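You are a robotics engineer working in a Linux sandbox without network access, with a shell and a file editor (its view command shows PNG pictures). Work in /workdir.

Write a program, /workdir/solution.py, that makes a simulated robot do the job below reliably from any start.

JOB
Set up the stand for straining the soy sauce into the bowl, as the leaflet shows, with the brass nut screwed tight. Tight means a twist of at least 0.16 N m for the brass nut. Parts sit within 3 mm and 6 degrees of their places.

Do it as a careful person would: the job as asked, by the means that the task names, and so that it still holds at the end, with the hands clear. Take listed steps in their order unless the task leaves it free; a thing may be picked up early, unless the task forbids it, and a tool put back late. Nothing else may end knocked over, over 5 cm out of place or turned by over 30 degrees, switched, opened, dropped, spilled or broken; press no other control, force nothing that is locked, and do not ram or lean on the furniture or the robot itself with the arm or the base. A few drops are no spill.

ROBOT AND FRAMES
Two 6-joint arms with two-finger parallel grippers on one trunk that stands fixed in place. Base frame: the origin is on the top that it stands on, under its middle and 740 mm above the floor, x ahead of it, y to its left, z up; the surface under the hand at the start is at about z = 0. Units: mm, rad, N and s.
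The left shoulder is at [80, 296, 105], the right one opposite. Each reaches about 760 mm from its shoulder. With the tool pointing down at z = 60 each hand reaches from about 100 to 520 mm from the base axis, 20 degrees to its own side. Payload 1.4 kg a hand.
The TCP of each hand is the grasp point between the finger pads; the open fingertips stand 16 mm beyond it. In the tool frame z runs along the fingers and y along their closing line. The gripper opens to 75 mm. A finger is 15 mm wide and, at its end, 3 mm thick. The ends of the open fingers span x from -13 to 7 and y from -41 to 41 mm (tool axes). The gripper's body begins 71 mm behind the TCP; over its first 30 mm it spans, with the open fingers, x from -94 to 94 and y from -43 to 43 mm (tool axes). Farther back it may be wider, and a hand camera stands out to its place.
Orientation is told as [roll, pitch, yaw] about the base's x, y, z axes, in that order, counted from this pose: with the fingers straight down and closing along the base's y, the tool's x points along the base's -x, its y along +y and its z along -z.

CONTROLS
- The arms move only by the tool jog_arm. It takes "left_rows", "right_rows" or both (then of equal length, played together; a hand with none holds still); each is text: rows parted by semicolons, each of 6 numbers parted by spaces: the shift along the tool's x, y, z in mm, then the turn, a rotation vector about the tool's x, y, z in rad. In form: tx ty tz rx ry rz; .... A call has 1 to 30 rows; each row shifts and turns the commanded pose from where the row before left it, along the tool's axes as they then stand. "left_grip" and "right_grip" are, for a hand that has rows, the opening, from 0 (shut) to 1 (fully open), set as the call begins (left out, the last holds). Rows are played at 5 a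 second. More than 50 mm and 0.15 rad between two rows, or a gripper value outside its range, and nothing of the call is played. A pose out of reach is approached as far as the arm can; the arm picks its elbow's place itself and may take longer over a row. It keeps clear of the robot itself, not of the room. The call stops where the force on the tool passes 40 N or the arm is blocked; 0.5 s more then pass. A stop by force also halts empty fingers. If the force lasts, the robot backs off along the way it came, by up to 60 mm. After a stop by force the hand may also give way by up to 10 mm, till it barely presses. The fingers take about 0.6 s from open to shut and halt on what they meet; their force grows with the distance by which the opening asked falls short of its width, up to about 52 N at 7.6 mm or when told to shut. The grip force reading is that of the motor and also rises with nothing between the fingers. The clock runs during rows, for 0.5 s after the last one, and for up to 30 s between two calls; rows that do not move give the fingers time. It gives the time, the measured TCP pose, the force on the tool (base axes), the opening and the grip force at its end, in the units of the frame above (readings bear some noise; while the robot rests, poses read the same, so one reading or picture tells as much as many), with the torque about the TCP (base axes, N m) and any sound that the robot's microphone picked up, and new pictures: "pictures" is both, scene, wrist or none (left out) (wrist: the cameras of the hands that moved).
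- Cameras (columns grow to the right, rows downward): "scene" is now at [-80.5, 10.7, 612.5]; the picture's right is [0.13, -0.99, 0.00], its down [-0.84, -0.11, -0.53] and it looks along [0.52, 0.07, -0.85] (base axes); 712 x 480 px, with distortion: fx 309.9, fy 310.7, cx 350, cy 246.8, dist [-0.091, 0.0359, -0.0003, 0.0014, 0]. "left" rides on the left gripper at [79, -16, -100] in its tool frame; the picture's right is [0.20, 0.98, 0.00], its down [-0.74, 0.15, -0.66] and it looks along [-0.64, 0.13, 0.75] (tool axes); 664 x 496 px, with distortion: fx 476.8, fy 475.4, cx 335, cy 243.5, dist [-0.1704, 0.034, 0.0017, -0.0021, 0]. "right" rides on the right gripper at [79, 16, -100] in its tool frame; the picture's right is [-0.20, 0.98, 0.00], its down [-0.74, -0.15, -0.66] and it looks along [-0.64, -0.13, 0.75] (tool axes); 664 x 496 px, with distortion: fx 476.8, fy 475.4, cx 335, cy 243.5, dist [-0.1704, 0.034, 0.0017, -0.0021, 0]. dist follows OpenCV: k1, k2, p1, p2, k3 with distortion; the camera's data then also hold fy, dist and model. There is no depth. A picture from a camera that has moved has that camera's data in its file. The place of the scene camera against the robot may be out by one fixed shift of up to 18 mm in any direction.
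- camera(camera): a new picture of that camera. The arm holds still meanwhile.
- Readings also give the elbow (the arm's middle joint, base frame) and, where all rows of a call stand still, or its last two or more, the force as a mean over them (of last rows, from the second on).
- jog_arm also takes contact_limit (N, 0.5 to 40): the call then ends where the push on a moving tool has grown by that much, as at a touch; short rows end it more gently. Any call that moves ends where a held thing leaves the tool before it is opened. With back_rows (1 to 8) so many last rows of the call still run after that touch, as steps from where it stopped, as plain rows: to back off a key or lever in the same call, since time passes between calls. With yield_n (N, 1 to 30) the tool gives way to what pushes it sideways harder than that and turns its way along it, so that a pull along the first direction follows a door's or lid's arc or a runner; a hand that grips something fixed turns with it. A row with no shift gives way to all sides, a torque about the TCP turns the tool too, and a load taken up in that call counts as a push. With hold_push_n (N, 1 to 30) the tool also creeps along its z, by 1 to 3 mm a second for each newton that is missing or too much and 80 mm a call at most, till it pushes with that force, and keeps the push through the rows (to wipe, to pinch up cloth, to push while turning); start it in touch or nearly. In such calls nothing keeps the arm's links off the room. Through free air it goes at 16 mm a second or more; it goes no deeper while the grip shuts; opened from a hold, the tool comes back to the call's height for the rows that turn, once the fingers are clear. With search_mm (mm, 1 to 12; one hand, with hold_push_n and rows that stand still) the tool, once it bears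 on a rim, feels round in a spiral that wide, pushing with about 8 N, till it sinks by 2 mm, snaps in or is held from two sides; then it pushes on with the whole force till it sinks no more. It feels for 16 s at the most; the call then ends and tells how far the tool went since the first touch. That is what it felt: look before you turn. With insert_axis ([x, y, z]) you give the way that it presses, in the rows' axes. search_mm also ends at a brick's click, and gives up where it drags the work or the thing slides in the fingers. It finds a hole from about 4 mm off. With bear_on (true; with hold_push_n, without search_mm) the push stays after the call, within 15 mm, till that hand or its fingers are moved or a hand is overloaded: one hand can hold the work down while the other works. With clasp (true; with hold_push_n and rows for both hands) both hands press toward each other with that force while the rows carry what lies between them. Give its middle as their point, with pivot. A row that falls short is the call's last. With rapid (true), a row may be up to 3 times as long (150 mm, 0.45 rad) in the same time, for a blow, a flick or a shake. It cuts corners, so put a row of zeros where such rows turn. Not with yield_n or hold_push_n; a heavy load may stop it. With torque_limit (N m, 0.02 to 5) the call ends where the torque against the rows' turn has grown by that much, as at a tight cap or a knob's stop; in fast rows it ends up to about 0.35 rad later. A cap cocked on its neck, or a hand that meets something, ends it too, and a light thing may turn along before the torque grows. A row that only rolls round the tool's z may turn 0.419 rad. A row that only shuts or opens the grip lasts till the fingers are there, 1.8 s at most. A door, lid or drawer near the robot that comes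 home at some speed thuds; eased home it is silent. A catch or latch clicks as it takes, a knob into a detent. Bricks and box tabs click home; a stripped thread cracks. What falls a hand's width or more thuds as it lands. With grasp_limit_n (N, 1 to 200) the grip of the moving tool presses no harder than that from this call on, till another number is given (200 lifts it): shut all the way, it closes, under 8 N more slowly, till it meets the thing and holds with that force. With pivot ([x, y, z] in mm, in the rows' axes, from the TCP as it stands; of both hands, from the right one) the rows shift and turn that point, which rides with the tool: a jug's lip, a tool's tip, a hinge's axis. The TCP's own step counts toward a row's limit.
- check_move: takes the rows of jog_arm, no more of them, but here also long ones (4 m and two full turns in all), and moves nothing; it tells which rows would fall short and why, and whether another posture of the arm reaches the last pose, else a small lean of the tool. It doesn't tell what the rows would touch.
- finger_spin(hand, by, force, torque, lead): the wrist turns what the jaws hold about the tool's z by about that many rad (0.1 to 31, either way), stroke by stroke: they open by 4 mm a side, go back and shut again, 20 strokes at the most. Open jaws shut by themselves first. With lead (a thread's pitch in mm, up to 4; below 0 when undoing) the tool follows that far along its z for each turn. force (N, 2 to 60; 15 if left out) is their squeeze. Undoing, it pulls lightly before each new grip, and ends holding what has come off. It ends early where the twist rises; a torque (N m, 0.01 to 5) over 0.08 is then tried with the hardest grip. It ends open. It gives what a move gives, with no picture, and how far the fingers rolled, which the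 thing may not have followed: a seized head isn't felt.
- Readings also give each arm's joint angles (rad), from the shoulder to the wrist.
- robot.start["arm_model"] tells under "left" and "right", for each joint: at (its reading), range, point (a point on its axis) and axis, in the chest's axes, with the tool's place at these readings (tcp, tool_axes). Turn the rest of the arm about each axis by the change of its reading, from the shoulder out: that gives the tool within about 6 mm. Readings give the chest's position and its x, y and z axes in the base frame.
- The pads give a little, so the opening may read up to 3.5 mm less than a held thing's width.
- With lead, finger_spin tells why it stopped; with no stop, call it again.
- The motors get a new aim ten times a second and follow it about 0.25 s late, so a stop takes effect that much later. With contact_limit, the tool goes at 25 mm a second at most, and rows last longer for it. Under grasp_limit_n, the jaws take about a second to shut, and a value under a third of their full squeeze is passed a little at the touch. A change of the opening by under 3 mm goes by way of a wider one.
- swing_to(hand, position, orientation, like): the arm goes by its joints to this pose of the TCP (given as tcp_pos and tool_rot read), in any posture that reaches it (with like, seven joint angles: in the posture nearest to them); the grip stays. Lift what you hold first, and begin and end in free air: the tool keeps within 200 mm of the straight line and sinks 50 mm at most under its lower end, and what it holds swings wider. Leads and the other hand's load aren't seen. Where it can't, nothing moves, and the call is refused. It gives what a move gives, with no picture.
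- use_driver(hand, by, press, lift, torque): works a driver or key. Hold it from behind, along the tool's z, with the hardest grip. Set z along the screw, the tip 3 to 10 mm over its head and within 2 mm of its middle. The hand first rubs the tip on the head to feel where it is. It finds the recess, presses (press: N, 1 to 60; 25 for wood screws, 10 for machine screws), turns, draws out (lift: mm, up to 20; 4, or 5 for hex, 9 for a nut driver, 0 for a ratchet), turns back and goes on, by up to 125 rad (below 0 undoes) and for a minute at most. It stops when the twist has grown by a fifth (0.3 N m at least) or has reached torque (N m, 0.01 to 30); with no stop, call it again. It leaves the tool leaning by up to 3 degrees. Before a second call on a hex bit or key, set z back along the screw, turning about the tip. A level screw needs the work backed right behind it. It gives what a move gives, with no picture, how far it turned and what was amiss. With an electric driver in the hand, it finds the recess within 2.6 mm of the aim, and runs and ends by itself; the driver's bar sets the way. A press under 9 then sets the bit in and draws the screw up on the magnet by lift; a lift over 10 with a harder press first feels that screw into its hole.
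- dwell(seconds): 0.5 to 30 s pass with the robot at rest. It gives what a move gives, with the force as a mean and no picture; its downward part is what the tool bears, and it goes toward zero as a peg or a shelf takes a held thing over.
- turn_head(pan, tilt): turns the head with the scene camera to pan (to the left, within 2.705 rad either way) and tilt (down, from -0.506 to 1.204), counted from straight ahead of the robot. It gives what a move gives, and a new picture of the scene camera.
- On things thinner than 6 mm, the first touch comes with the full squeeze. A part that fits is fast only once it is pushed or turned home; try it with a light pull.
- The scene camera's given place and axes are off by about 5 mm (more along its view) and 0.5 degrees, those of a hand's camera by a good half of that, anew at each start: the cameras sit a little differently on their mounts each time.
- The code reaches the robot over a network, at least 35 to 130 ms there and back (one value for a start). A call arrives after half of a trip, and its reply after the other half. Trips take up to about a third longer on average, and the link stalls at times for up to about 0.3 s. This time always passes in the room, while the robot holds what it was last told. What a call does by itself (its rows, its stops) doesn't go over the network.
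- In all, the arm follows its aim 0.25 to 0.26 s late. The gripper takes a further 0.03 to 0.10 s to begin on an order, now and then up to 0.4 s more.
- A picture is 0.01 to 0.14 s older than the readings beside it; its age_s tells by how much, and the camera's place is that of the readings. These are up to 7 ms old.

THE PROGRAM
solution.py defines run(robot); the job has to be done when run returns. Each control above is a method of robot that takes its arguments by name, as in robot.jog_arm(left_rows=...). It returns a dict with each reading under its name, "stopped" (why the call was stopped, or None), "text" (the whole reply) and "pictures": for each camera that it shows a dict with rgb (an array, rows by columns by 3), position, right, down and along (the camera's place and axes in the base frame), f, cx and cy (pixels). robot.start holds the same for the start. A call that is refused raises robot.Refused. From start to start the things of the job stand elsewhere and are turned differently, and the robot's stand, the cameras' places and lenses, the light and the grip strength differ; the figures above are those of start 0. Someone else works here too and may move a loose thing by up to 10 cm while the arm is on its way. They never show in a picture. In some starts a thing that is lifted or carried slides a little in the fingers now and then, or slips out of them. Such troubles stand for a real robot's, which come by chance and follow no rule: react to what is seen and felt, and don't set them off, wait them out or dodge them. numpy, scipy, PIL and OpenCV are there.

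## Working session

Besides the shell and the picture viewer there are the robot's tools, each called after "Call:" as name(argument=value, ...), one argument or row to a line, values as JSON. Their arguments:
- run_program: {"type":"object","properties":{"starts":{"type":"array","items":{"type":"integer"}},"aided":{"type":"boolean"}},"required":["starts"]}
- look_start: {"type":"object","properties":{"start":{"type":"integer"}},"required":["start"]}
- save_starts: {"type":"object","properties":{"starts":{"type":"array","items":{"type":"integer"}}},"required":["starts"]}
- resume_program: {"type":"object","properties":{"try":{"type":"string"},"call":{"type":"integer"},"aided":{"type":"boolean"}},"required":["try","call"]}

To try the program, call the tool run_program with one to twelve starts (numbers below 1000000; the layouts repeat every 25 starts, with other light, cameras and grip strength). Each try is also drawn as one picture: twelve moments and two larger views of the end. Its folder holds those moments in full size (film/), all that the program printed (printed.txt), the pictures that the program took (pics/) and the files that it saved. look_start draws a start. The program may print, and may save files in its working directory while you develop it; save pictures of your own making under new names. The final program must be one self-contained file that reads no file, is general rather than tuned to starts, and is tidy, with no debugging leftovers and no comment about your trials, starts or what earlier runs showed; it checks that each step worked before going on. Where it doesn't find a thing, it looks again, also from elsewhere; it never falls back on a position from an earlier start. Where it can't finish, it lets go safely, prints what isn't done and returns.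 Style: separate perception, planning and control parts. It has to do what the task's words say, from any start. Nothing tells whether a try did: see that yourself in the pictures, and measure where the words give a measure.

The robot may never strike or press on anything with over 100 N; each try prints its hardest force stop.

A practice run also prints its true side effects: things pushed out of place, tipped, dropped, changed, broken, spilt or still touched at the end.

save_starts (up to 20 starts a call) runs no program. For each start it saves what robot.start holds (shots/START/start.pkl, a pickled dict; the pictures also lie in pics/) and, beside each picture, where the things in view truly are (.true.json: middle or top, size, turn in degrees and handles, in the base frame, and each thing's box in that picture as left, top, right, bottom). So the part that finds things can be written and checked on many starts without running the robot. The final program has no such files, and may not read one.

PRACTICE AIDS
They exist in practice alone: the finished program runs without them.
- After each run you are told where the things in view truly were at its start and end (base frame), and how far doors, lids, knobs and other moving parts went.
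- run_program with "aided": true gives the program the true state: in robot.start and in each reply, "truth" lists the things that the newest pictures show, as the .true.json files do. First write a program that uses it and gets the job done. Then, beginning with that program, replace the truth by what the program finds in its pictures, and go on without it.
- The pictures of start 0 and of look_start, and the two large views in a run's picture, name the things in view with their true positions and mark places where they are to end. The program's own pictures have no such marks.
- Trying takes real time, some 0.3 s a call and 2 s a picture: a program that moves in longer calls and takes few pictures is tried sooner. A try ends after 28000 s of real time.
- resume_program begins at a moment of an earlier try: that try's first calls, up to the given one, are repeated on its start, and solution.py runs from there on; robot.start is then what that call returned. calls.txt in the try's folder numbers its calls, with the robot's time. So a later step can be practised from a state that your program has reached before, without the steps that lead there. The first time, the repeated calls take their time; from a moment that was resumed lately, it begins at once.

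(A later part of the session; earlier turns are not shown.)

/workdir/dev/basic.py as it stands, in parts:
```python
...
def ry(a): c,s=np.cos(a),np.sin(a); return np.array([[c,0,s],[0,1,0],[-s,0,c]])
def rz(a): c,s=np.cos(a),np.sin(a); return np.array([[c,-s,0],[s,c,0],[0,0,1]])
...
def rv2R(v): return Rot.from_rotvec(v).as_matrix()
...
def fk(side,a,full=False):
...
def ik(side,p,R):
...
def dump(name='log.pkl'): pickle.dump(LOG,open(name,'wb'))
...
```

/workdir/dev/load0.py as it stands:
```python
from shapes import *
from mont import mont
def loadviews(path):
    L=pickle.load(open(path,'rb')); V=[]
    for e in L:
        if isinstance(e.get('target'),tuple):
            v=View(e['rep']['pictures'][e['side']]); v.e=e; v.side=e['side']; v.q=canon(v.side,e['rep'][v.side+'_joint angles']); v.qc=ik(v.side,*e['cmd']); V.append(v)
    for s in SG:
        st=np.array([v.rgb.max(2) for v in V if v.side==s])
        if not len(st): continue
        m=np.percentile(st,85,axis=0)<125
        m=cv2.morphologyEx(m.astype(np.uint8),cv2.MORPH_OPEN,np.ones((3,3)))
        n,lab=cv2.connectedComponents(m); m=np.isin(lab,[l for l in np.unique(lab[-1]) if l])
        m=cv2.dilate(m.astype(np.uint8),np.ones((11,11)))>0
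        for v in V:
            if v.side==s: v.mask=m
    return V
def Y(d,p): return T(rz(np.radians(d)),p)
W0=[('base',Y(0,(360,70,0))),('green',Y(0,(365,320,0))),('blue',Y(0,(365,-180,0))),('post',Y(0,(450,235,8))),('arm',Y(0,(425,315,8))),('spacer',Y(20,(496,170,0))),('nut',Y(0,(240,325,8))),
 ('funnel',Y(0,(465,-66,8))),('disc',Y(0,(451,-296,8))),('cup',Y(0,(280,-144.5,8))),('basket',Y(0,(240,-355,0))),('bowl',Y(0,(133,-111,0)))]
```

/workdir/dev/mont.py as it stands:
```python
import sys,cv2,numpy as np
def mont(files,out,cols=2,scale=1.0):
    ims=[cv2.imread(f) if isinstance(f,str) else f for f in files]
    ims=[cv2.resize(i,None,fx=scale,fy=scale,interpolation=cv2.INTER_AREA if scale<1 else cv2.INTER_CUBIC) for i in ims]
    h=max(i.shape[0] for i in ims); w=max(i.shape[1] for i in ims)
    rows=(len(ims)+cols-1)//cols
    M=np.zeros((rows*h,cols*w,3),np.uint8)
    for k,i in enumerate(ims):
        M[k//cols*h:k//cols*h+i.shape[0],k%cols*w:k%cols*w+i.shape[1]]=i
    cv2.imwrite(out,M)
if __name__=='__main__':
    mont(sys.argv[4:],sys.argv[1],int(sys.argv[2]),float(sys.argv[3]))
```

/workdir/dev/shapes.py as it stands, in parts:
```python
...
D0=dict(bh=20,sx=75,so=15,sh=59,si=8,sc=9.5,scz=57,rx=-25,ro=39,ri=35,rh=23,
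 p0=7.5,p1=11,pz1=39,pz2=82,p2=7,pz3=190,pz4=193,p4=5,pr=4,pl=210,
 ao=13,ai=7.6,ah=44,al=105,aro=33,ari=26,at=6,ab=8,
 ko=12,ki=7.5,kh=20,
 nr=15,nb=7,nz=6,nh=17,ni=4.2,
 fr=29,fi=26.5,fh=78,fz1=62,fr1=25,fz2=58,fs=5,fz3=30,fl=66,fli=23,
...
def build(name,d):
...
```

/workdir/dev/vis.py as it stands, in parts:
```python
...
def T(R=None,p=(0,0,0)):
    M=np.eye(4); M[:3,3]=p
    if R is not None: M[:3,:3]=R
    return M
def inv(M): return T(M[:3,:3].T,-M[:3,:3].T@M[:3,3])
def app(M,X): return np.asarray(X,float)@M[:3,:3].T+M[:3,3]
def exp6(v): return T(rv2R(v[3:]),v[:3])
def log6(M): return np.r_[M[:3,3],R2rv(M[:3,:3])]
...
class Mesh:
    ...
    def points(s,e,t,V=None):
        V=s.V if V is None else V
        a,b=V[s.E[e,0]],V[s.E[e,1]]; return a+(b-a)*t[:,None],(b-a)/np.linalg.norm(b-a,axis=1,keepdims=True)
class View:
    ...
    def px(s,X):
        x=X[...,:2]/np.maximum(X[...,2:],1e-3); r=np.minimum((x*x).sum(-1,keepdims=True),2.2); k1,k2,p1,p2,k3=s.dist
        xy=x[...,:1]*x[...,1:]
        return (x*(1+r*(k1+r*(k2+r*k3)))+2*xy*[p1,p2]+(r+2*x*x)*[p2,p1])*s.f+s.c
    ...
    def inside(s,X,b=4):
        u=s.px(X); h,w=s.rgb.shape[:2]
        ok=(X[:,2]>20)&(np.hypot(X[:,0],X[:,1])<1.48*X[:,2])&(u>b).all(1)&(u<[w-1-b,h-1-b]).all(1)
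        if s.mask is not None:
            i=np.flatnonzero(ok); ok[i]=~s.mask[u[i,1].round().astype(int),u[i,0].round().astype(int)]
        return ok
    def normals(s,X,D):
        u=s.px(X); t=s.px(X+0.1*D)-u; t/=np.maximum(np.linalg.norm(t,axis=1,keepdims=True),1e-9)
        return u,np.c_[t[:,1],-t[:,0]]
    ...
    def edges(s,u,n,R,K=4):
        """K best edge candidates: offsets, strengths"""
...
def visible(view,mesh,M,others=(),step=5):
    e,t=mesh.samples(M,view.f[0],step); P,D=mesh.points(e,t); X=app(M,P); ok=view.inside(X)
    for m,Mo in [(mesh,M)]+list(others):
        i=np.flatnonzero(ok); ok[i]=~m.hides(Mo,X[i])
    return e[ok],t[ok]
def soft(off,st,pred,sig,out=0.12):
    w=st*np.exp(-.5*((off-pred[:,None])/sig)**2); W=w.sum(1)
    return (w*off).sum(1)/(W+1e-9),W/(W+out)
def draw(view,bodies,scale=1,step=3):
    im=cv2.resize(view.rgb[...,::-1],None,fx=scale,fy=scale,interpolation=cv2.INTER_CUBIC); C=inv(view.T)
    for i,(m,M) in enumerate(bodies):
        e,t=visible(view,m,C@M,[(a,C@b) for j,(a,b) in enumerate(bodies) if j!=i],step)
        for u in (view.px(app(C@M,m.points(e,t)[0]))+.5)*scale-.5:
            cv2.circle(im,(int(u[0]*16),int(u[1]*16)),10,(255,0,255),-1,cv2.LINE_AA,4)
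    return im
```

View /workdir/view/a.png

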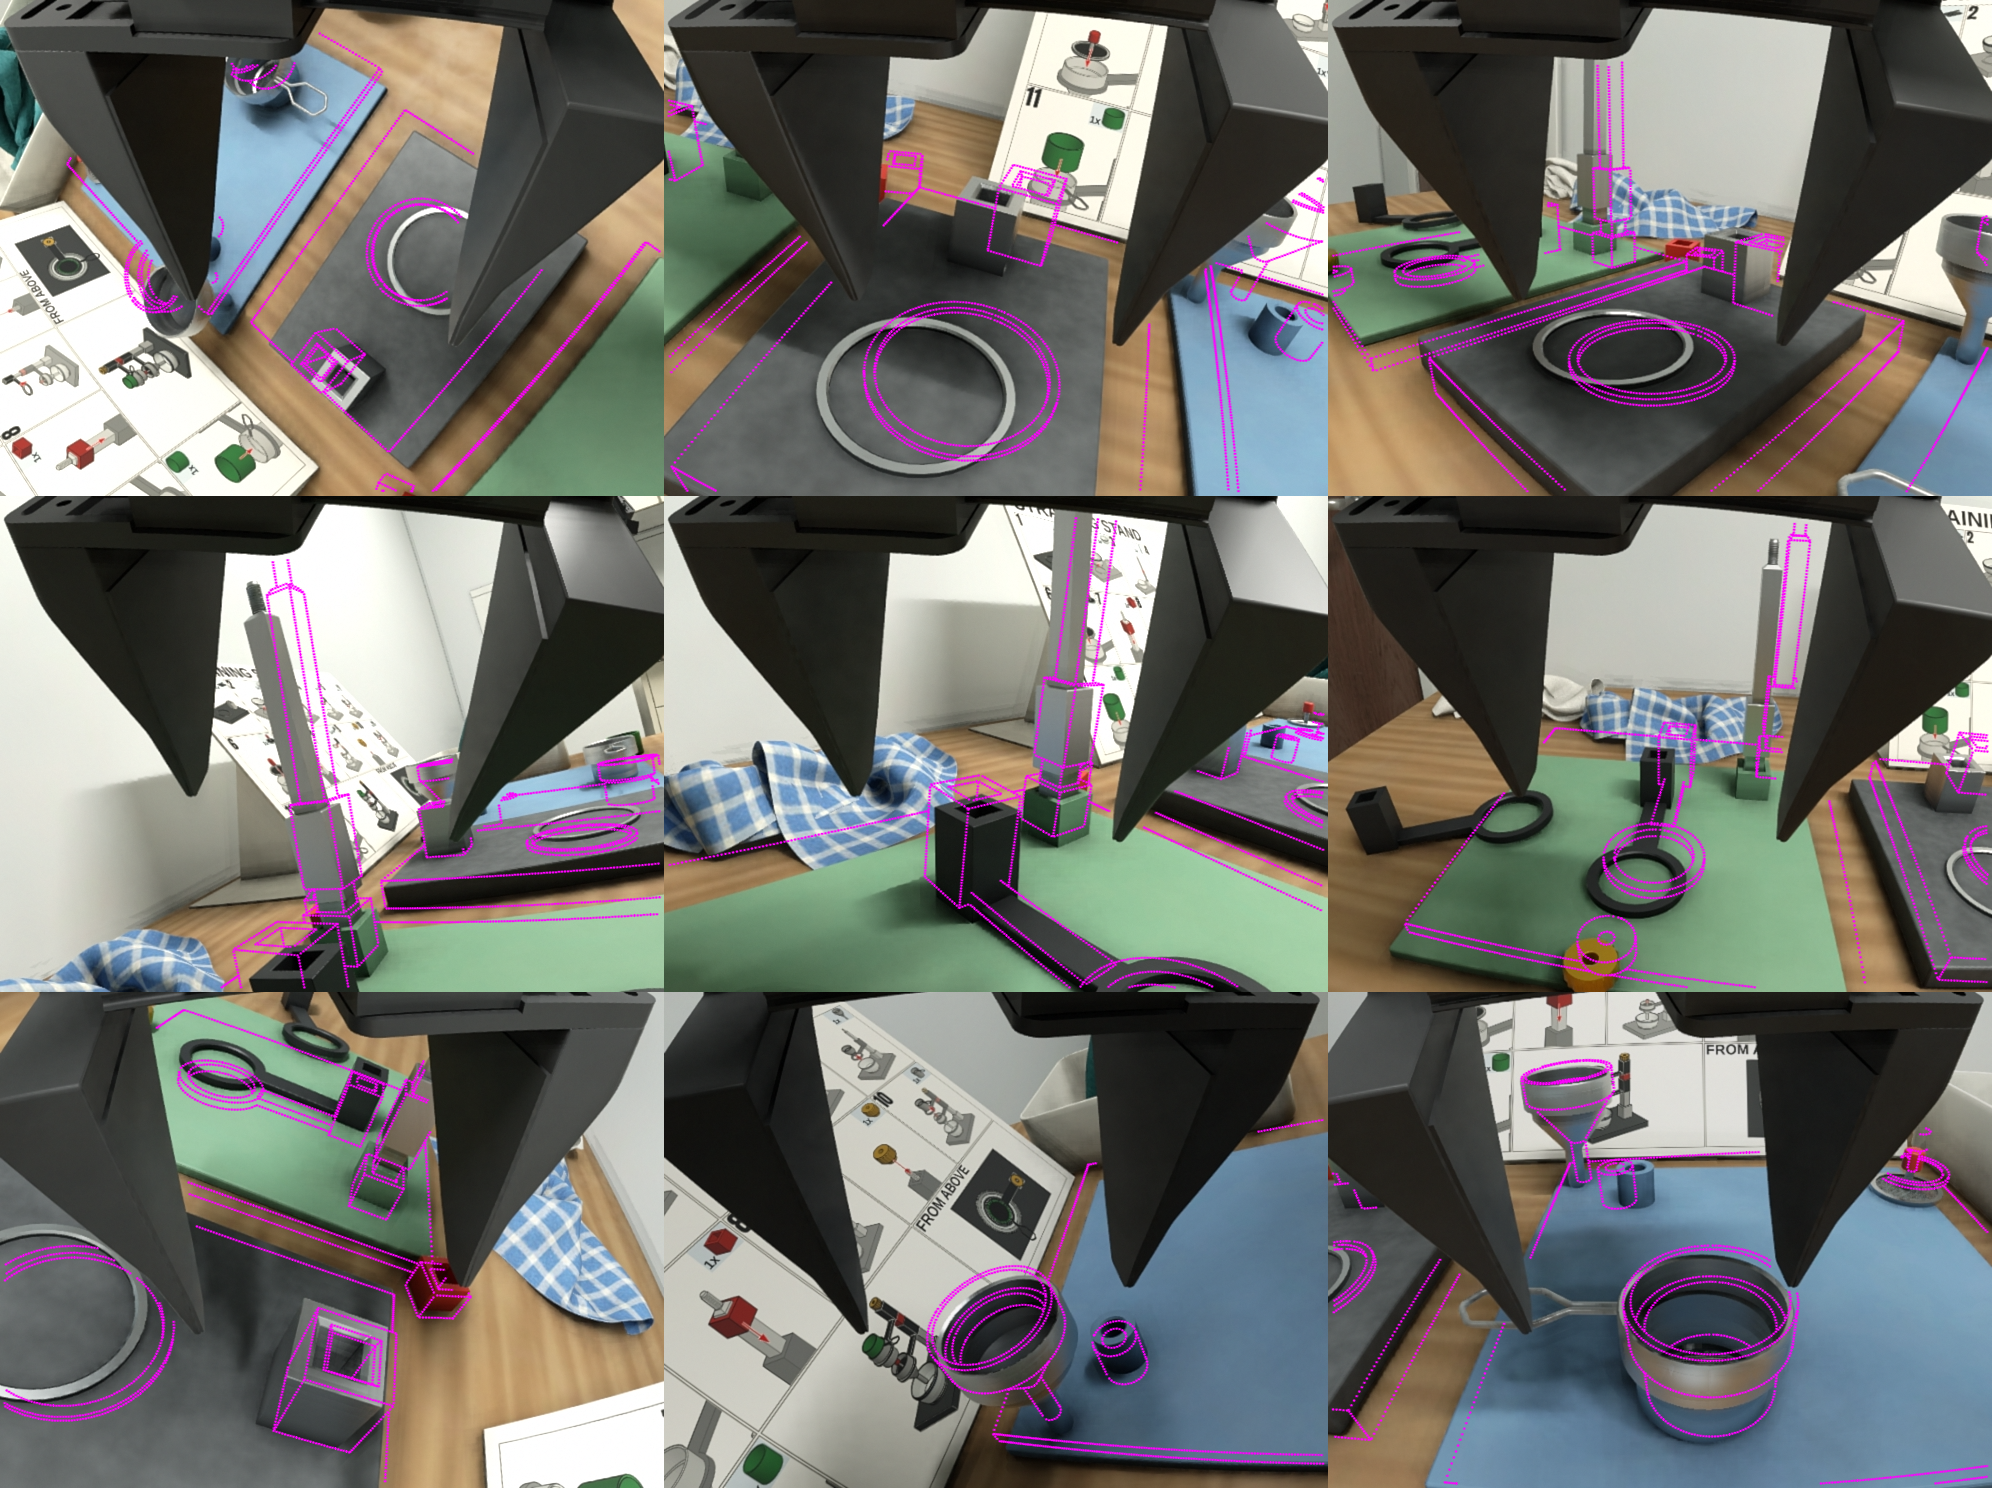

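```bash
cd /workdir/dev; cat >> vis.py <<'E'
def orient_maps(view,blur=2.5):
    if not hasattr(view,'maps'):
        gx=cv2.Sobel(view.img,cv2.CV_32F,1,0)/8; gy=cv2.Sobel(view.img,cv2.CV_32F,0,1)/8
        a,b,c=(gx*gx).sum(2),(gx*gy).sum(2),(gy*gy).sum(2)
        mag=np.sqrt(a+c); st=np.maximum(mag-0.8,0); st=st/(st+4); ang=.5*np.arctan2(2*b,a-c)
        if view.mask is not None: st[view.mask]=0
        view.maps=[]
        for k in range(8):
            m=(st*np.cos(ang-k*np.pi/8)**16).astype(np.float32)
            m=cv2.GaussianBlur(cv2.dilate(m,np.ones((5,5))),(0,0),blur); view.maps.append(m-cv2.GaussianBlur(m,(0,0),12))
    return view.maps
def shifts(view,u,n,R,top=3):
    maps=[np.pad(m,R+1) for m in orient_maps(view)]; k=np.round(np.arctan2(n[:,1],n[:,0])/(np.pi/8)).astype(int)%8
    S=np.zeros((2*R+1,2*R+1),np.float32)
    for (x,y),j in zip(u.round().astype(int)+1,k): S+=maps[j][y:y+2*R+1,x:x+2*R+1]
    pk=np.argwhere((S==cv2.dilate(S,np.ones((9,9))))); pk=pk[np.argsort(-S[pk[:,0],pk[:,1]])[:top]]
    return pk[:,::-1]-R
def jac_cam(view,X,n):
    """d(normal offset)/d(twist applied to camera-frame points)"""
    u=view.px(X); g=np.stack([((view.px(X+e*0.01)-u)*n).sum(1)*100 for e in np.eye(3)],1)
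    return np.c_[g,np.cross(X,g)]
E
cat > ba.py <<'E'
from load0 import *
def gather(v,B,step=6):
    C=inv(v.T); out=[]
    for i,(m,M) in enumerate(B):
        e,t=visible(v,m,C@M,[(a,C@b) for j,(a,b) in enumerate(B) if j!=i],step); out.append((e,t))
    return out
def worldpts(B,S):
    P,Dd=zip(*[(app(M,m.points(*s)[0]),m.points(*s)[1]@M[:3,:3].T) for (m,M),s in zip(B,S)]); return np.vstack(P),np.vstack(Dd)
PR=np.diag(1/np.array([8,8,8,.05,.05,.05])**2)
def refine(v,P,Dw,Tc,sigs=(6,6,4,4,3,2,2,1.5,1,1)):
    for sg in sigs:
        C=inv(Tc); X=app(C,P); ok=v.inside(X); X=X[ok]; u,n=v.normals(X,Dw[ok]@C[:3,:3].T)
        if len(X)<10: return Tc,0
        off,st=v.edges(u,n,int(2.5*sg+2)); J=jac_cam(v,X,n); x=np.zeros(6); e0=log6(C@v.nom)
        for it in range(3):
            r,w=soft(off,st,J@x,sg); w=w/(sg*3)**2
            x=np.linalg.solve(J.T@(J*w[:,None])+PR,J.T@(w*r)-PR@e0)
        Tc=inv(exp6(x)@C)
    return Tc,soft(off,st,J@x,1.2)[1].sum()
def locate(v,B):
    S=gather(v,B); P,Dw=worldpts(B,S); C=inv(v.T); u,n=v.normals(app(C,P),Dw@C[:3,:3].T); best=[]
    for s in shifts(v,u,n,60,4):
        best.append(refine(v,P,Dw,v.T@T(rv2R([s[1]/v.f[0],-s[0]/v.f[0],0]))))
    v.T=max(best,key=lambda b:b[1])[0]
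    P,Dw=worldpts(B,gather(v,B)); v.T,sc=refine(v,P,Dw,v.T,(3,2,1.5,1,1)); return sc/len(P)
def bundle(V,W,D,sigs,fixed=('base',),freeD=None):
    names=[n for n,_ in W]; poses=[M for _,M in W]; keys=[k for k in D if k not in('bl','bw','bdw')] if freeD is None else freeD
    Dst=dict(D)
    for sg in sigs:
        ms={n:Mesh(build(n,D)) for n in set(names)}; B=[(ms[n],M) for n,M in zip(names,poses)]
        dV={n:{} for n in ms}
        for n in ms:
            for j,k in enumerate(keys):
                d=np.vstack([p[0] for p in build(n,{**D,k:D[k]+1e-3})])-ms[n].V
                if np.abs(d).max()>0: dV[n][j]=d*1e3
        nd=len(keys); no=len(B); N=nd+6*no+6*len(V); data=[]
        for iv,v in enumerate(V):
            C=inv(v.T)
            for io,((m,M),(e,t)) in enumerate(zip(B,gather(v,B,4))):
                if len(e)<3: continue
                P,Dd=m.points(e,t); CM=C@M; X=app(CM,P); u,n=v.normals(X,Dd@CM[:3,:3].T); Jc=jac_cam(v,X,n); g=Jc[:,:3]@CM[:3,:3]
                dv=dV[names[io]]; a,b=m.E[e].T
                Jd=[((d[a]*(1-t[:,None])+d[b]*t[:,None])*g).sum(1) for d in dv.values()]
                J=np.column_stack(Jd+[g,np.cross(P,g),Jc]); idx=np.r_[list(dv),nd+6*io+np.arange(6),nd+6*no+6*iv+np.arange(6)].astype(int)
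                data.append((J,idx,*v.edges(u,n,int(2.5*sg+2))))
        pw=np.r_[np.ones(nd)/3**2,np.concatenate([[1e6]*6 if n in fixed else [.1,.1,1e2 if n in('green','blue','spacer','basket','bowl') else 1,1e6,1e6,100] for n in names]),np.tile(np.diag(PR),len(V))]
        e0=np.r_[[D[k]-Dst[k] for k in keys],np.zeros(6*no),np.concatenate([log6(inv(v.T)@v.nom) for v in V])]
        x=np.zeros(N)
        for it in range(4):
            H=np.diag(pw); b=-pw*e0; tot=cnt=0
            for J,idx,off,st in data:
                r,w=soft(off,st,J@x[idx],sg); tot+=w.sum(); cnt+=len(w); w=w/(sg*2)**2
                H[np.ix_(idx,idx)]+=J.T@(J*w[:,None]); b[idx]+=J.T@(w*r)
            x=np.linalg.solve(H,b)
        for j,k in enumerate(keys): D[k]+=x[j]
        poses=[M@exp6(x[nd+6*i:nd+6*i+6]) for i,M in enumerate(poses)]
        Cv=np.linalg.inv(H)
        for i,v in enumerate(V):
            o=nd+6*no+6*i; v.T=inv(exp6(x[o:o+6])@inv(v.T)); v.cov=Cv[o:o+6,o:o+6]
        print(sg,tot/cnt,flush=True)
    return list(zip(names,poses)),D
E
python3 - <<'E'
from ba import *
V=loadviews('../runs/008_start0/log.pkl')
D=dict(D0,jy=-70,jx=65,sx=78,rx=-27,pz2=86)
W=W0+[('arm',T(rz(np.radians(112))@ry(.09),(336,523,2)))]
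B=[(Mesh(build(n,D)),M) for n,M in W]
for i,v in enumerate(V):
    sc=locate(v,B); print(i,round(sc,2),end='; ')
W,D=bundle(V,W,D,(4,4,3,3,2,2,1.5,1.5,1,1))
print({k:round(float(x),2) for k,x in D.items()})
for n,M in W: print(n,log6(M))
pickle.dump(([v.T for v in V],W,D),open('ba0.pkl','wb'))
B=[(Mesh(build(n,D)),M) for n,M in W]
mont([draw(V[i],B)[::-1,::-1] for i in (1,5,8,14,19,25,33,36,48)],'../view/a.png',3,1)
E
```

```text
0 0.7; 1 0.72; 2 0.63; 3 0.69; 4 0.82; 5 0.69; 6 0.63; 7 0.69; 8 0.69; 9 0.66; 10 0.77; 11 0.77; 12 0.71; 13 0.7; 14 0.4; 15 0.71; 16 0.51; 17 0.69; 18 0.78; 19 0.39; 20 0.77; 21 0.77; 22 0.75; 23 0.78; 24 0.75; 25 0.73; 26 0.76; 27 0.83; 28 0.75; 29 0.77; 30 0.58; 31 0.58; 32 0.64; 33 0.65; 34 0.7; 35 0.74; 36 0.61; 37 0.64; 38 0.66; 39 0.57; 40 0.76; 41 0.79; 42 0.8; 43 0.85; 44 0.67; 45 0.76; 46 0.7; 47 0.74; 48 0.63; 49 0.85; 50 0.79; 51 0.66; 52 0.63; 53 0.67; 4 0.8375432070530816
4 0.8504770725174158
3 0.8337829051427509
3 0.8380086774508735
2 0.8117204678740545
2 0.81550351056702
1.5 0.7953702385855731
1.5 0.7980243514364891
1 0.7580587243812495
1 0.7597690477811322
{'bh': 17.79, 'sx': 70.68, 'so': 15.99, 'sh': 57.42, 'si': 10.07, 'sc': 10.06, 'scz': 57.55, 'rx': -34.88, 'ro': 39.23, 'ri': 34.81, 'rh': 18.25, 'p0': 7.94, 'p1': 10.95, 'pz1': 40.51, 'pz2': 86.47, 'p2': 6.92, 'pz3': 189.61, 'pz4': 189.22, 'p4': 5.0, 'pr': 3.57, 'pl': 211.13, 'ao': 12.83, 'ai': 7.13, 'ah': 43.61, 'al': 105.43, 'aro': 33.15, 'ari': 25.41, 'at': 5.15, 'ab': 8.76, 'ko': 11.95, 'ki': 11.88, 'kh': 18.8, 'nr': 14.09, 'nb': 7.0, 'nz': 4.57, 'nh': 16.58, 'ni': 4.42, 'fr': 26.8, 'fi': 26.68, 'fh': 80.57, 'fz1': 58.68, 'fr1': 24.33, 'fz2': 55.08, 'fs': 5.9, 'fz3': 30.8, 'fl': 65.93, 'fli': 23.63, 'gr': 25.23, 'gi': 25.18, 'gh': 0.31, 'gs': 2.99, 'gk': 6.71, 'gz': 14.45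, 'gt': 26.94, 'cr': 28.15, 'ci': 27.84, 'ch': 45.48, 'cz': 25.17, 'cb': 23.8, 'cz2': 29.67, 'cl': 28.52, 'cli': 24.39, 'br': 24.7, 'bi': 22.32, 'bt': 33.0, 'wr': 48.47, 'wi': 48.48, 'wh': 40.54, 'wf': 34.4, 'wr1': 41.14, 'wz1': 8.07, 'wr2': 45.86, 'wz2': 24.18, 'wb': 30.0, 'wbz': 5.0, 'hx': 85.63, 'hy': 84.9, 'ho': 13.83, 'hh': 31.99, 'jx': 75.46, 'jy': -69.85, 'jo': 11.88, 'ji': 6.48, 'jh': 30.27, 'bdh': 5.79, 'bdw': 130.0, 'bl': 105.0, 'bw': 75.0}
base [360.     70.      0.      0.001   0.001  -0.001]
green [365.182 320.679   0.218   0.005  -0.002  -0.001]
blue [ 364.401 -180.645    0.088   -0.004    0.001   -0.002]
post [450.423 235.586   6.413   0.001   0.004  -0.008]
arm [425.641 315.949   6.974   0.      0.001  -0.002]
spacer [496.764 170.481  -0.66   -0.     -0.      0.35 ]
nut [239.923 326.339   7.32    0.      0.     -0.076]
funnel [464.933 -66.7     3.525   0.002   0.004  -0.025]
disc [ 450.913 -297.944    9.822    0.001    0.002   -0.022]
cup [ 279.456 -145.574    6.144   -0.002    0.001    0.054]
basket [ 239.248 -356.055    0.045    0.001    0.001    0.001]
bowl [ 132.237 -111.011   -0.11     0.       0.002    0.058]
arm [336.846 523.977   0.34   -0.089   0.06    1.956]
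```

View /workdir/view/a.png

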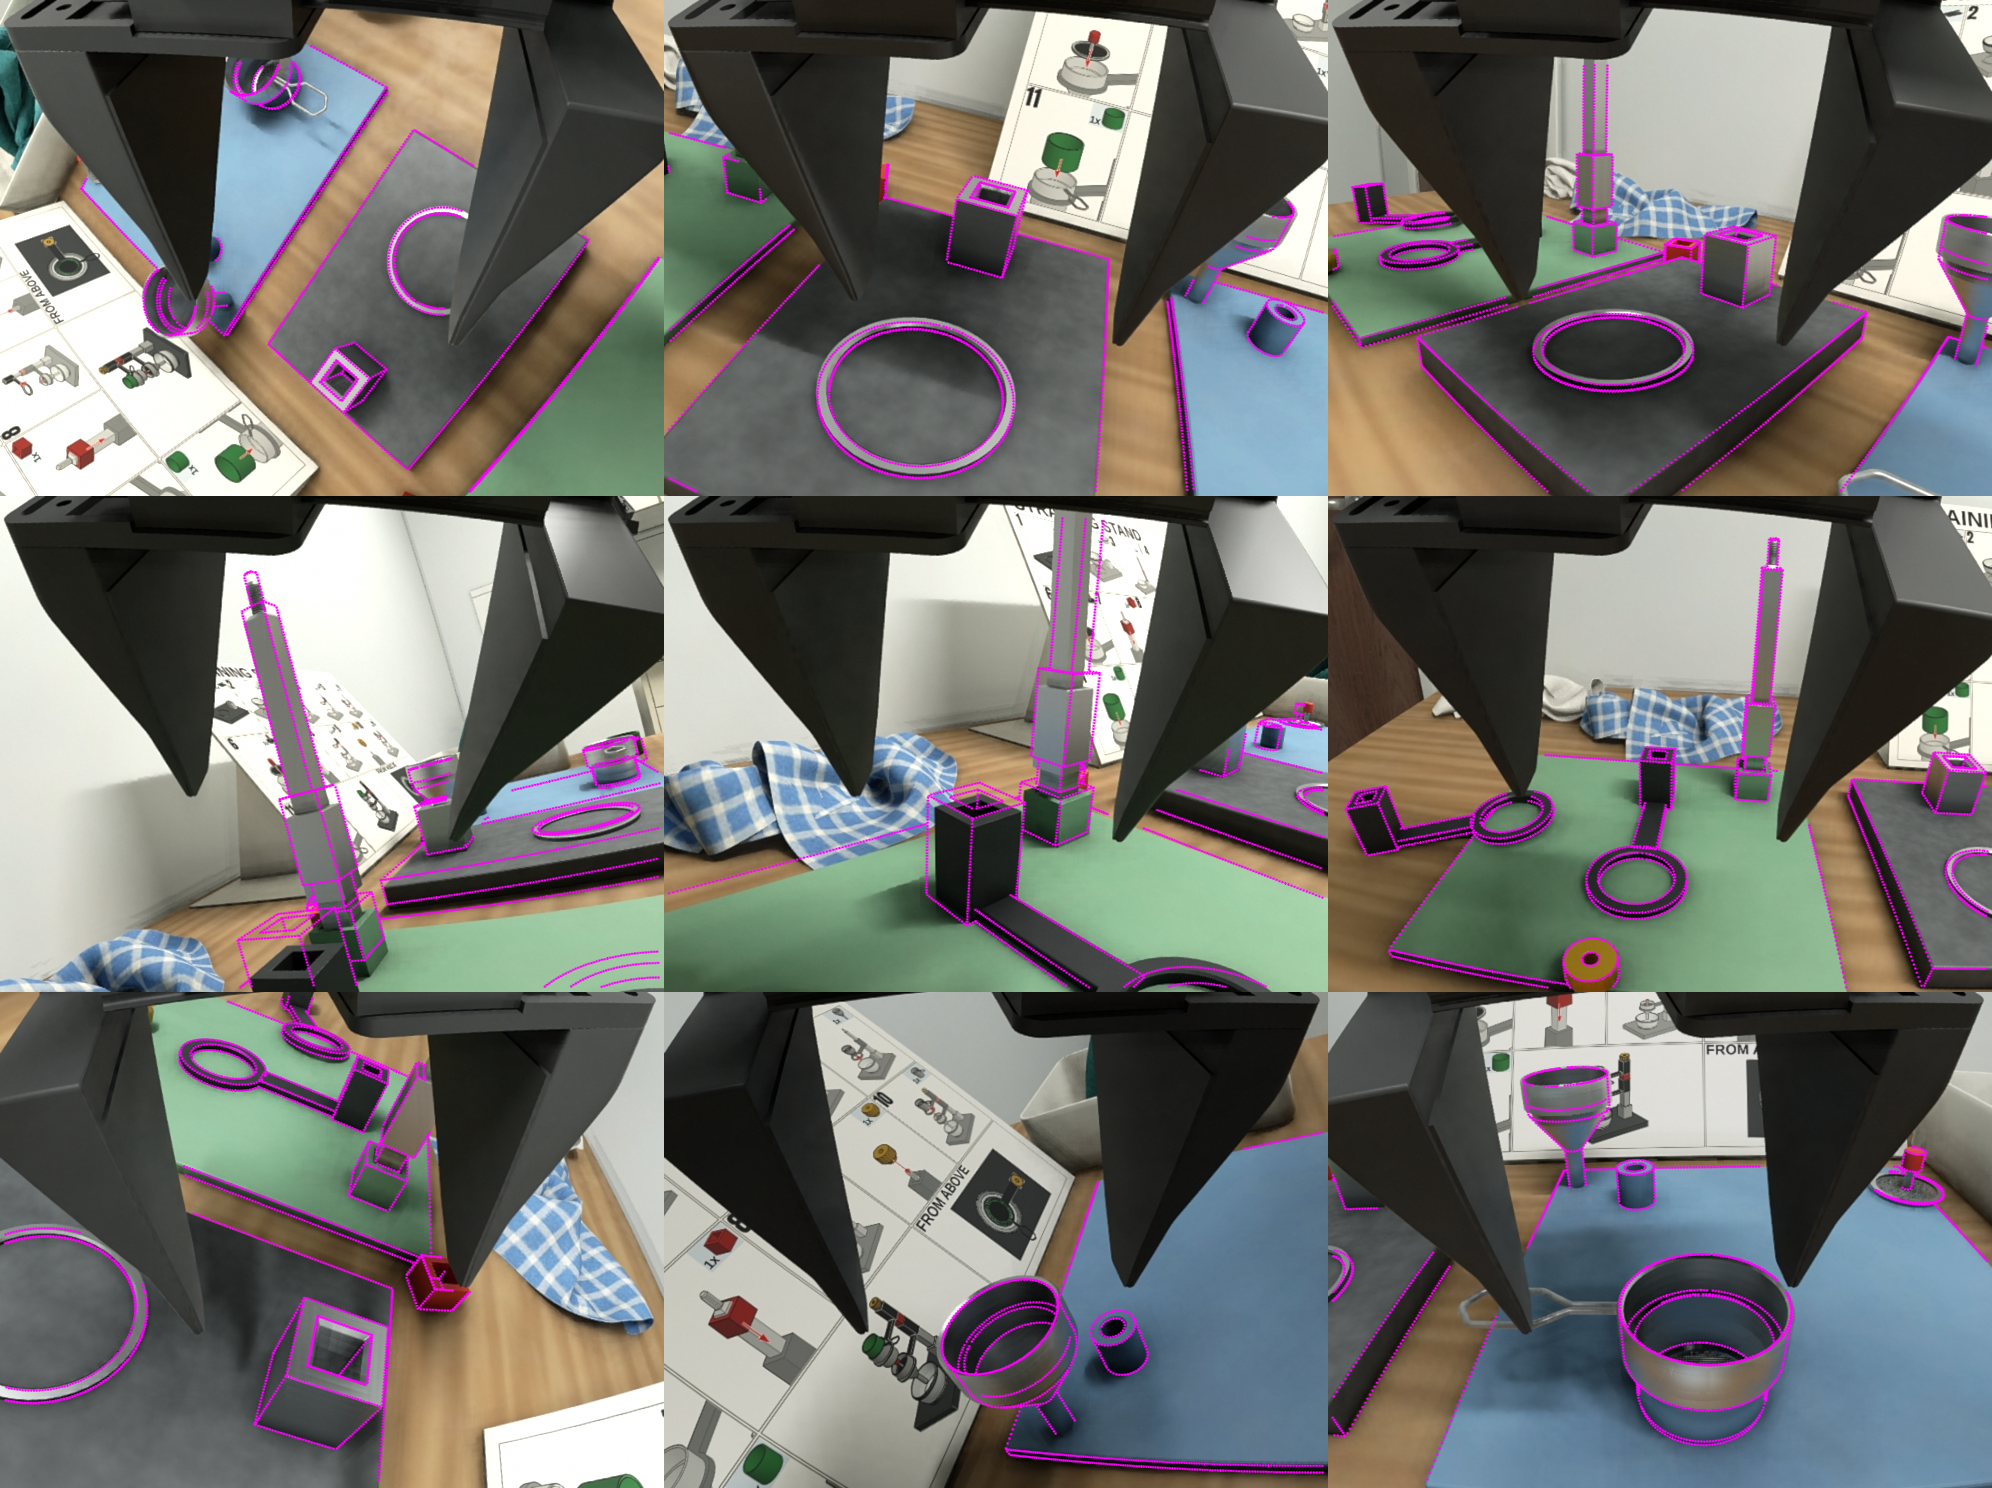

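```bash
cd /workdir/dev; cat > err.py <<'E'
from ba import *
V=loadviews('../runs/008_start0/log.pkl')
Ts,W,D=pickle.load(open('ba0.pkl','rb'))
for v,t in zip(V,Ts): v.T=t
D.update(bh=19,sx=70,so=16,sh=59,si=8.3,sc=10,scz=57,rx=-35,ro=39,ri=35,rh=21,bdh=8,ki=7.3,kh=20,fr=28.5,fi=26.5,fh=78,gi=21.5,gh=3,gz=18,gt=31,cr=28.5,ci=26.5,cz=28,cz2=26,cl=29,wi=45.5,wh=42,pz3=188,pz4=191,hh=34,jh=32,at=6,nb=7,nz=6,nh=17,bt=34)
W=[(n,T(rz(log6(M)[5]),(M[0,3],M[1,3],W0[i][1][2,3])) if i<12 else M) for i,(n,M) in enumerate(W)]
B=[(Mesh(build(n,D)),M) for n,M in W]
for i,v in enumerate(V):
    if i in (14,16,19):
        best=[]
        for k in range(12):
            v.T=v.nom@exp6(np.random.randn(6)*[5,5,5,.02,.02,.03]); best.append((locate(v,B),v.T))
        sc,v.T=max(best,key=lambda b:b[0]); print(i,sc)
    else: v.T,_=refine(v,*worldpts(B,gather(v,B)),v.T,(2,1.5,1,1))
W,D=bundle(V,W,D,(1.5,1.5,1,1,1,.8,.8,.8),freeD=[k for k in D if k not in('bl','bw','bdw','bdh','sh')])
print({k:round(float(x),2) for k,x in D.items()})
for n,M in W: print(n,log6(M))
pickle.dump(([v.T for v in V],W,D,[v.cov for v in V]),open('ba1.pkl','wb'))
for i,v in enumerate(V):
    Tt=T(fk(v.side,v.q)[1],fk(v.side,v.q)[0]); Tr=v.T@inv(v.nom)@Tt
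    print(i,v.side[0],np.round(v.q,2),'dq',np.round(1000*(ik(v.side,Tr[:3,3],Tr[:3,:3])-v.q)).astype(int),'lag',np.round(1000*(v.q-v.qc)).astype(int),'dp',np.round(Tr[:3,3]-Tt[:3,3]).astype(int))
E
python3 err.py
```

```text
14 0.7616307993547973
16 0.7567336865607783
19 0.7690087896560754
1.5 0.8027031148306901
1.5 0.8077086766126773
1 0.7729630443049679
1 0.7788125797681823
1 0.7772392290817798
0.8 0.7532214414021746
0.8 0.7534095134890588
0.8 0.7538783878002717
{'bh': 19.46, 'sx': 70.64, 'so': 16.0, 'sh': 59.0, 'si': 8.16, 'sc': 10.08, 'scz': 57.18, 'rx': -35.05, 'ro': 39.24, 'ri': 35.58, 'rh': 23.05, 'p0': 7.94, 'p1': 10.93, 'pz1': 40.04, 'pz2': 85.75, 'p2': 6.88, 'pz3': 189.03, 'pz4': 191.99, 'p4': 4.01, 'pr': 3.64, 'pl': 210.22, 'ao': 12.83, 'ai': 7.1, 'ah': 43.55, 'al': 105.46, 'aro': 33.17, 'ari': 25.32, 'at': 5.08, 'ab': 8.75, 'ko': 11.89, 'ki': 7.35, 'kh': 19.59, 'nr': 14.08, 'nb': 7.0, 'nz': 4.82, 'nh': 16.86, 'ni': 4.41, 'fr': 28.97, 'fi': 26.67, 'fh': 77.06, 'fz1': 59.26, 'fr1': 24.37, 'fz2': 51.38, 'fs': 5.89, 'fz3': 27.29, 'fl': 62.3, 'fli': 23.62, 'gr': 25.2, 'gi': 21.43, 'gh': 3.25, 'gs': 3.14, 'gk': 6.71, 'gz': 17.65, 'gt': 30.12, 'cr': 29.07, 'ci': 26.79, 'ch': 43.87, 'cz': 26.17, 'cb': 24.27, 'cz2': 26.0, 'cl': 29.01, 'cli': 23.73, 'br': 24.79, 'bi': 22.37, 'bt': 33.26, 'wr': 48.28, 'wi': 48.28, 'wh': 41.6, 'wf': 33.36, 'wr1': 40.94, 'wz1': 9.2, 'wr2': 45.1, 'wz2': 22.42, 'wb': 30.27, 'wbz': 5.18, 'hx': 85.71, 'hy': 85.14, 'ho': 13.83, 'hh': 34.06, 'jx': 75.53, 'jy': -69.96, 'jo': 11.91, 'ji': 6.48, 'jh': 32.47, 'bdh': 8.0, 'bdw': 130.0, 'bl': 105.0, 'bw': 75.0}
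base [360.     70.      0.      0.      0.002  -0.003]
green [365.561 320.465  -0.308   0.003  -0.001  -0.003]
blue [ 364.204 -180.964   -0.793   -0.002    0.001   -0.002]
post [450.855 235.158   8.569   0.002   0.001  -0.006]
arm [426.065 315.416   8.632   0.      0.002  -0.004]
spacer [497.023 170.09    0.144   0.     -0.001   0.347]
nut [240.249 326.06    8.795   0.001   0.001  -0.125]
funnel [464.819 -66.846   8.575   0.004   0.007  -0.025]
disc [ 450.688 -298.199    7.781   -0.002   -0.       0.042]
cup [ 279.261 -145.919    8.245    0.      -0.       0.073]
basket [ 238.887 -356.65     0.597    0.001    0.001    0.012]
bowl [ 132.162 -111.36     0.019    0.001   -0.001    0.059]
arm [337.548 523.679   2.018  -0.088   0.061   1.955]
0 l [-0.39 -0.4   2.01  0.9  -0.27 -0.67] dq [-42 -49  10 -29  33  17] lag [  4 -12 -14  18  14   7] dp [-4 -4 10]
1 l [-1.03  0.    1.63  1.23  0.68  1.61] dq [-47 -18   8 -12  11 -14] lag [  6 -14  16 -12 -17 -14] dp [-10 -10   5]
2 l [-0.65  0.5   1.31  1.26  0.39 -1.79] dq [-27 -25  23 -41   4  22] lag [ -8 -20  18  15   9   8] dp [ -4 -12   5]
3 l [-0.74 -0.56  2.64  0.13  0.32  1.74] dq [-62 -60  19  -4  52  11] lag [  8  11 -22  28   5 -19] dp [-10  -6  13]
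4 l [-1.15  0.24  1.97  0.92  0.58  1.58] dq [-43 -18  16 -31   1  -4] lag [  7 -19  20 -14 -16  11] dp [-10 -12   2]
5 l [-0.72  0.18  1.74  0.97  0.11 -0.8 ] dq [-42 -26  13 -38  12  16] lag [ -7 -12 -19  -7 -10  14] dp [ -4 -12   6]
6 l [-0.72  0.21  1.74  0.97 -0.02  0.24] dq [-44 -38  31 -51  18   6] lag [ -8 -17  -2  16  10 -14] dp [ -4 -12   5]
7 l [-0.62  0.48  1.32  1.46 -0.01 -1.76] dq [-27 -30  31 -63   2  28] lag [ -6 -19  16 -10   1  16] dp [ -2 -11   2]
8 l [-1.06  0.49  1.37  1.46  0.55 -1.69] dq [-33   1 -10 -28  -8   3] lag [  7 -19   4 -12 -16  -6] dp [ -7 -16   1]
9 l [-0.44 -0.32  1.77  0.96  0.33  0.57] dq [-59 -46  16 -18  38   5] lag [ -8  18 -20 -12 -13 -19] dp [-8 -9 11]
10 l [-0.4  -0.26  1.63  1.11  0.34 -1.13] dq [-46 -29  -5 -12  29  19] lag [ -7  -8  16 -13   5  11] dp [-6 -8 12]
11 l [ 0.01  0.03  1.21  1.43 -0.21 -1.46] dq [-11 -41  13 -34   8  44] lag [ -7  -7   9 -10  13  13] dp [-4 -2 11]
12 l [-0.35 -0.08  1.41  1.3   0.22  1.74] dq [-30 -51  28 -33  13  17] lag [ 10  -1 -18 -15 -15 -12] dp [-6 -7 12]
13 l [ 0.22 -0.48  1.9   0.96 -0.48  1.87] dq [ 11 -61  16 -13  -8  56] lag [-15   8 -13 -19  21 -24] dp [-8 -1 15]
14 l [ 0.39 -0.05  2.08  0.83 -0.85  1.61] dq [ 15 -64  43 -22  -3  74] lag [-12 -14 -11  12  21   2] dp [-4  3  8]
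15 l [ 0.58  0.15  2.15  0.74 -1.16 -1.57] dq [ 22 -28  12  16   2 116] lag [ -9 -16  -9   9  21   5] dp [-9  1  3]
16 l [ 0.57 -0.39  2.82 -0.19 -1.08 -1.56] dq [ 36 -85   8  60 -29  95] lag [  0  11 -13  20 -14   4] dp [-11   0   8]
17 l [ 0.4   0.13  1.92  0.99 -0.85  0.91] dq [ 15 -62  46 -35   3  62] lag [  8 -10 -18  -8  18 -19] dp [-3  5  4]
18 l [ 0.55  0.63  1.49  1.41 -0.69 -0.91] dq [ 13 -35  46 -64   6  74] lag [ -8 -23  -9 -16  21   9] dp [-4  5 -3]
19 l [ 0.3   0.04  1.97  0.87 -0.51  1.09] dq [  9 -66  50 -43   1  50] lag [ 11 -12 -15  21  10  -8] dp [-1  4  7]
20 l [ 0.4  -0.26  2.35  0.57 -0.4  -1.26] dq [ 14 -58  19 -12  -6  68] lag [ -9  17 -19  26  16  14] dp [-5  2  8]
21 l [ 0.61 -0.13  2.29  1.   -0.48 -1.84] dq [ 34 -42  19 -20   1  94] lag [ -7 -10  16  -9  17  12] dp [-5  5  5]
22 l [ 0.24 -0.03  1.99  1.15 -0.11 -1.18] dq [  9 -51  30 -42  -3  51] lag [  9  -8  15  -7 -10  -9] dp [0 3 4]
23 l [ 0.58  0.26  1.81  1.37 -0.55  0.1 ] dq [ 13 -48  39 -51   7  64] lag [ -8 -14  15 -11  16 -13] dp [-2  6 -3]
24 l [ 0.59  0.13  1.87  1.39 -0.54  2.  ] dq [ 27 -59  45 -41   7  79] lag [ -4 -12 -18  -5  14  -9] dp [-2  7  3]
25 l [-0.18 -0.64  2.11  1.34  0.12 -0.13] dq [-63 -50  -1  -4  23 -10] lag [ 13   4 -14  17 -12  20] dp [-2 -5  7]
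26 l [ 0.12  0.05  1.97  1.38 -0.03  0.31] dq [-13 -62  42 -51   1  35] lag [ -9  -9  14  10   8 -12] dp [ 1 -1 -2]
27 l [ 0.79 -0.02  2.08  1.4  -0.36 -1.3 ] dq [ 40 -17   4 -28  10  98] lag [ -6  19 -15 -11  14  14] dp [-4 10  0]
28 l [ 0.27  0.15  1.88  1.45 -0.02 -0.95] dq [  8 -48  38 -60  -2  51] lag [ 12 -14  17 -15 -10  -8] dp [ 1  3 -2]
29 l [ 0.26 -0.18  2.06  1.4  -0.15  1.74] dq [ 12 -72  35 -32   3  52] lag [  7  12 -15  -7   9  -8] dp [0 3 4]
30 r [ 1.08  0.77  1.11  1.11 -0.57 -1.84] dq [ 14  25 -23  18 -59   8] lag [  1 -25  29 -16  14  15] dp [1 1 2]
31 r [ 0.8   0.82  0.76  1.26 -0.22  1.13] dq [ 23  38 -58  29 -63   5] lag [  7 -20  15 -10  11 -15] dp [ 2  3 -3]
32 r [ 0.94  0.68  1.16  0.85 -0.41  0.06] dq [ 14  19 -14   6 -55   4] lag [-6 27 -9 14 17 12] dp [ 1  0 -2]
33 r [ 0.93  0.78  0.89  1.15 -0.16 -1.02] dq [ 20  27 -29  17 -56   9] lag [  7 -20  26 -18  13  13] dp [-1  2 -2]
34 r [ 1.05  0.67  1.18  0.94 -0.75  0.86] dq [ 12  27 -30  15 -56  -1] lag [ -5 -12  10  -2  19 -11] dp [3 1 1]
35 r [0.17 0.35 1.6  0.92 0.59 1.89] dq [ 22   6  -8   1 -63  12] lag [  8 -20  -7  11 -17 -12] dp [ 1  2 -7]
36 r [ 0.67  0.35  1.4   1.04 -0.36  1.66] dq [ 11   9 -11   3 -49  -1] lag [ -6 -22  -1 -22  12  11] dp [ 3 -1  1]
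37 r [ 0.63  0.04  1.9   0.64 -0.09 -1.74] dq [ 23   9  -3   6 -56  10] lag [  8 -17 -10  20  12  12] dp [-1  0  0]
38 r [ 0.71  0.6   0.97  1.38 -0.28 -0.3 ] dq [ 14  19 -22  10 -49   4] lag [ -2 -30  32 -19   9 -13] dp [3 1 1]
39 r [ 0.39 -0.13  2.26  0.18  0.24  0.33] dq [ 28   0  10 -12 -64   6] lag [  7  11 -16  30 -11 -16] dp [ 0  0 -4]
40 r [ 0.2   0.15  1.79  0.93 -0.39  1.58] dq [ 22  -2   2  -5 -50   0] lag [  6 -17  -7 -14  12 -16] dp [1 0 2]
41 r [ 0.53 -0.17  2.28  0.59 -0.7   0.93] dq [ 43   9  23 -23 -91   3] lag [ -9  15 -15  21  16  15] dp [-1 -2 -1]
42 r [ 0.65  0.22  1.96  0.95 -0.9  -1.11] dq [ 13   3   3   1 -53  21] lag [ -5 -18  -9  -5  16  13] dp [0 1 7]
43 r [-0.33  0.4   1.23  1.47  0.44  1.64] dq [  9  17 -12   2 -38  -1] lag [  8 -23  -9 -10 -16 -14] dp [ 2 -2 -7]
44 r [ 0.6   0.27  1.64  1.32  0.19 -0.7 ] dq [ 19   4  -2  -7 -57  18] lag [ -7 -20  -6 -12 -10  11] dp [ 3 -2 -1]
45 r [ 1.25  0.22  1.95  1.21 -0.56 -1.18] dq [ 14  16  -2   2 -59  21] lag [ -1 -15 -12 -13  15  14] dp [4 2 4]
46 r [0.34 0.21 1.75 1.38 0.25 1.8 ] dq [ 21  -6   5 -16 -57  10] lag [ 10 -24  -5 -14 -16  -9] dp [ 1 -2 -4]
47 r [ 0.78  0.26  1.65  1.38 -0.24  1.13] dq [ 15   5  -2  -8 -54  15] lag [ -2 -20  21  -9  12  17] dp [ 5 -1 -1]
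48 r [ 0.69 -0.09  2.07  0.91 -0.1   0.46] dq [ 25   8  -2   1 -59  13] lag [ 11  14 -12  14 -13  19] dp [ 2 -2 -1]
49 r [ 0.5   0.03  2.13  1.41 -0.44 -1.12] dq [ 19 -15  19 -21 -42  14] lag [  7 -20  -6 -13  17  12] dp [ 3 -1  2]
50 r [ 0.29 -0.04  2.01  1.42 -0.42  1.1 ] dq [ 13  -4   3 -15 -40   1] lag [  4 -19  -6 -18  15 -21] dp [ 4 -3  0]
51 r [0.64 0.07 2.   1.41 0.32 1.54] dq [ 18  -5   5 -20 -60  18] lag [ -7 -17  -9 -16 -12 -14] dp [ 3 -4 -7]
52 r [0.83 0.09 1.9  1.38 0.27 0.3 ] dq [ 29   3  -2 -14 -67  33] lag [ -2 -17  -8 -12 -11  14] dp [ 4 -1 -5]
53 r [ 0.93 -0.05  1.96  1.41  0.29 -1.47] dq [ 27   3   3 -12 -65  29] lag [ -4 -15  -7 -15 -13  16] dp [ 5 -3 -1]
```

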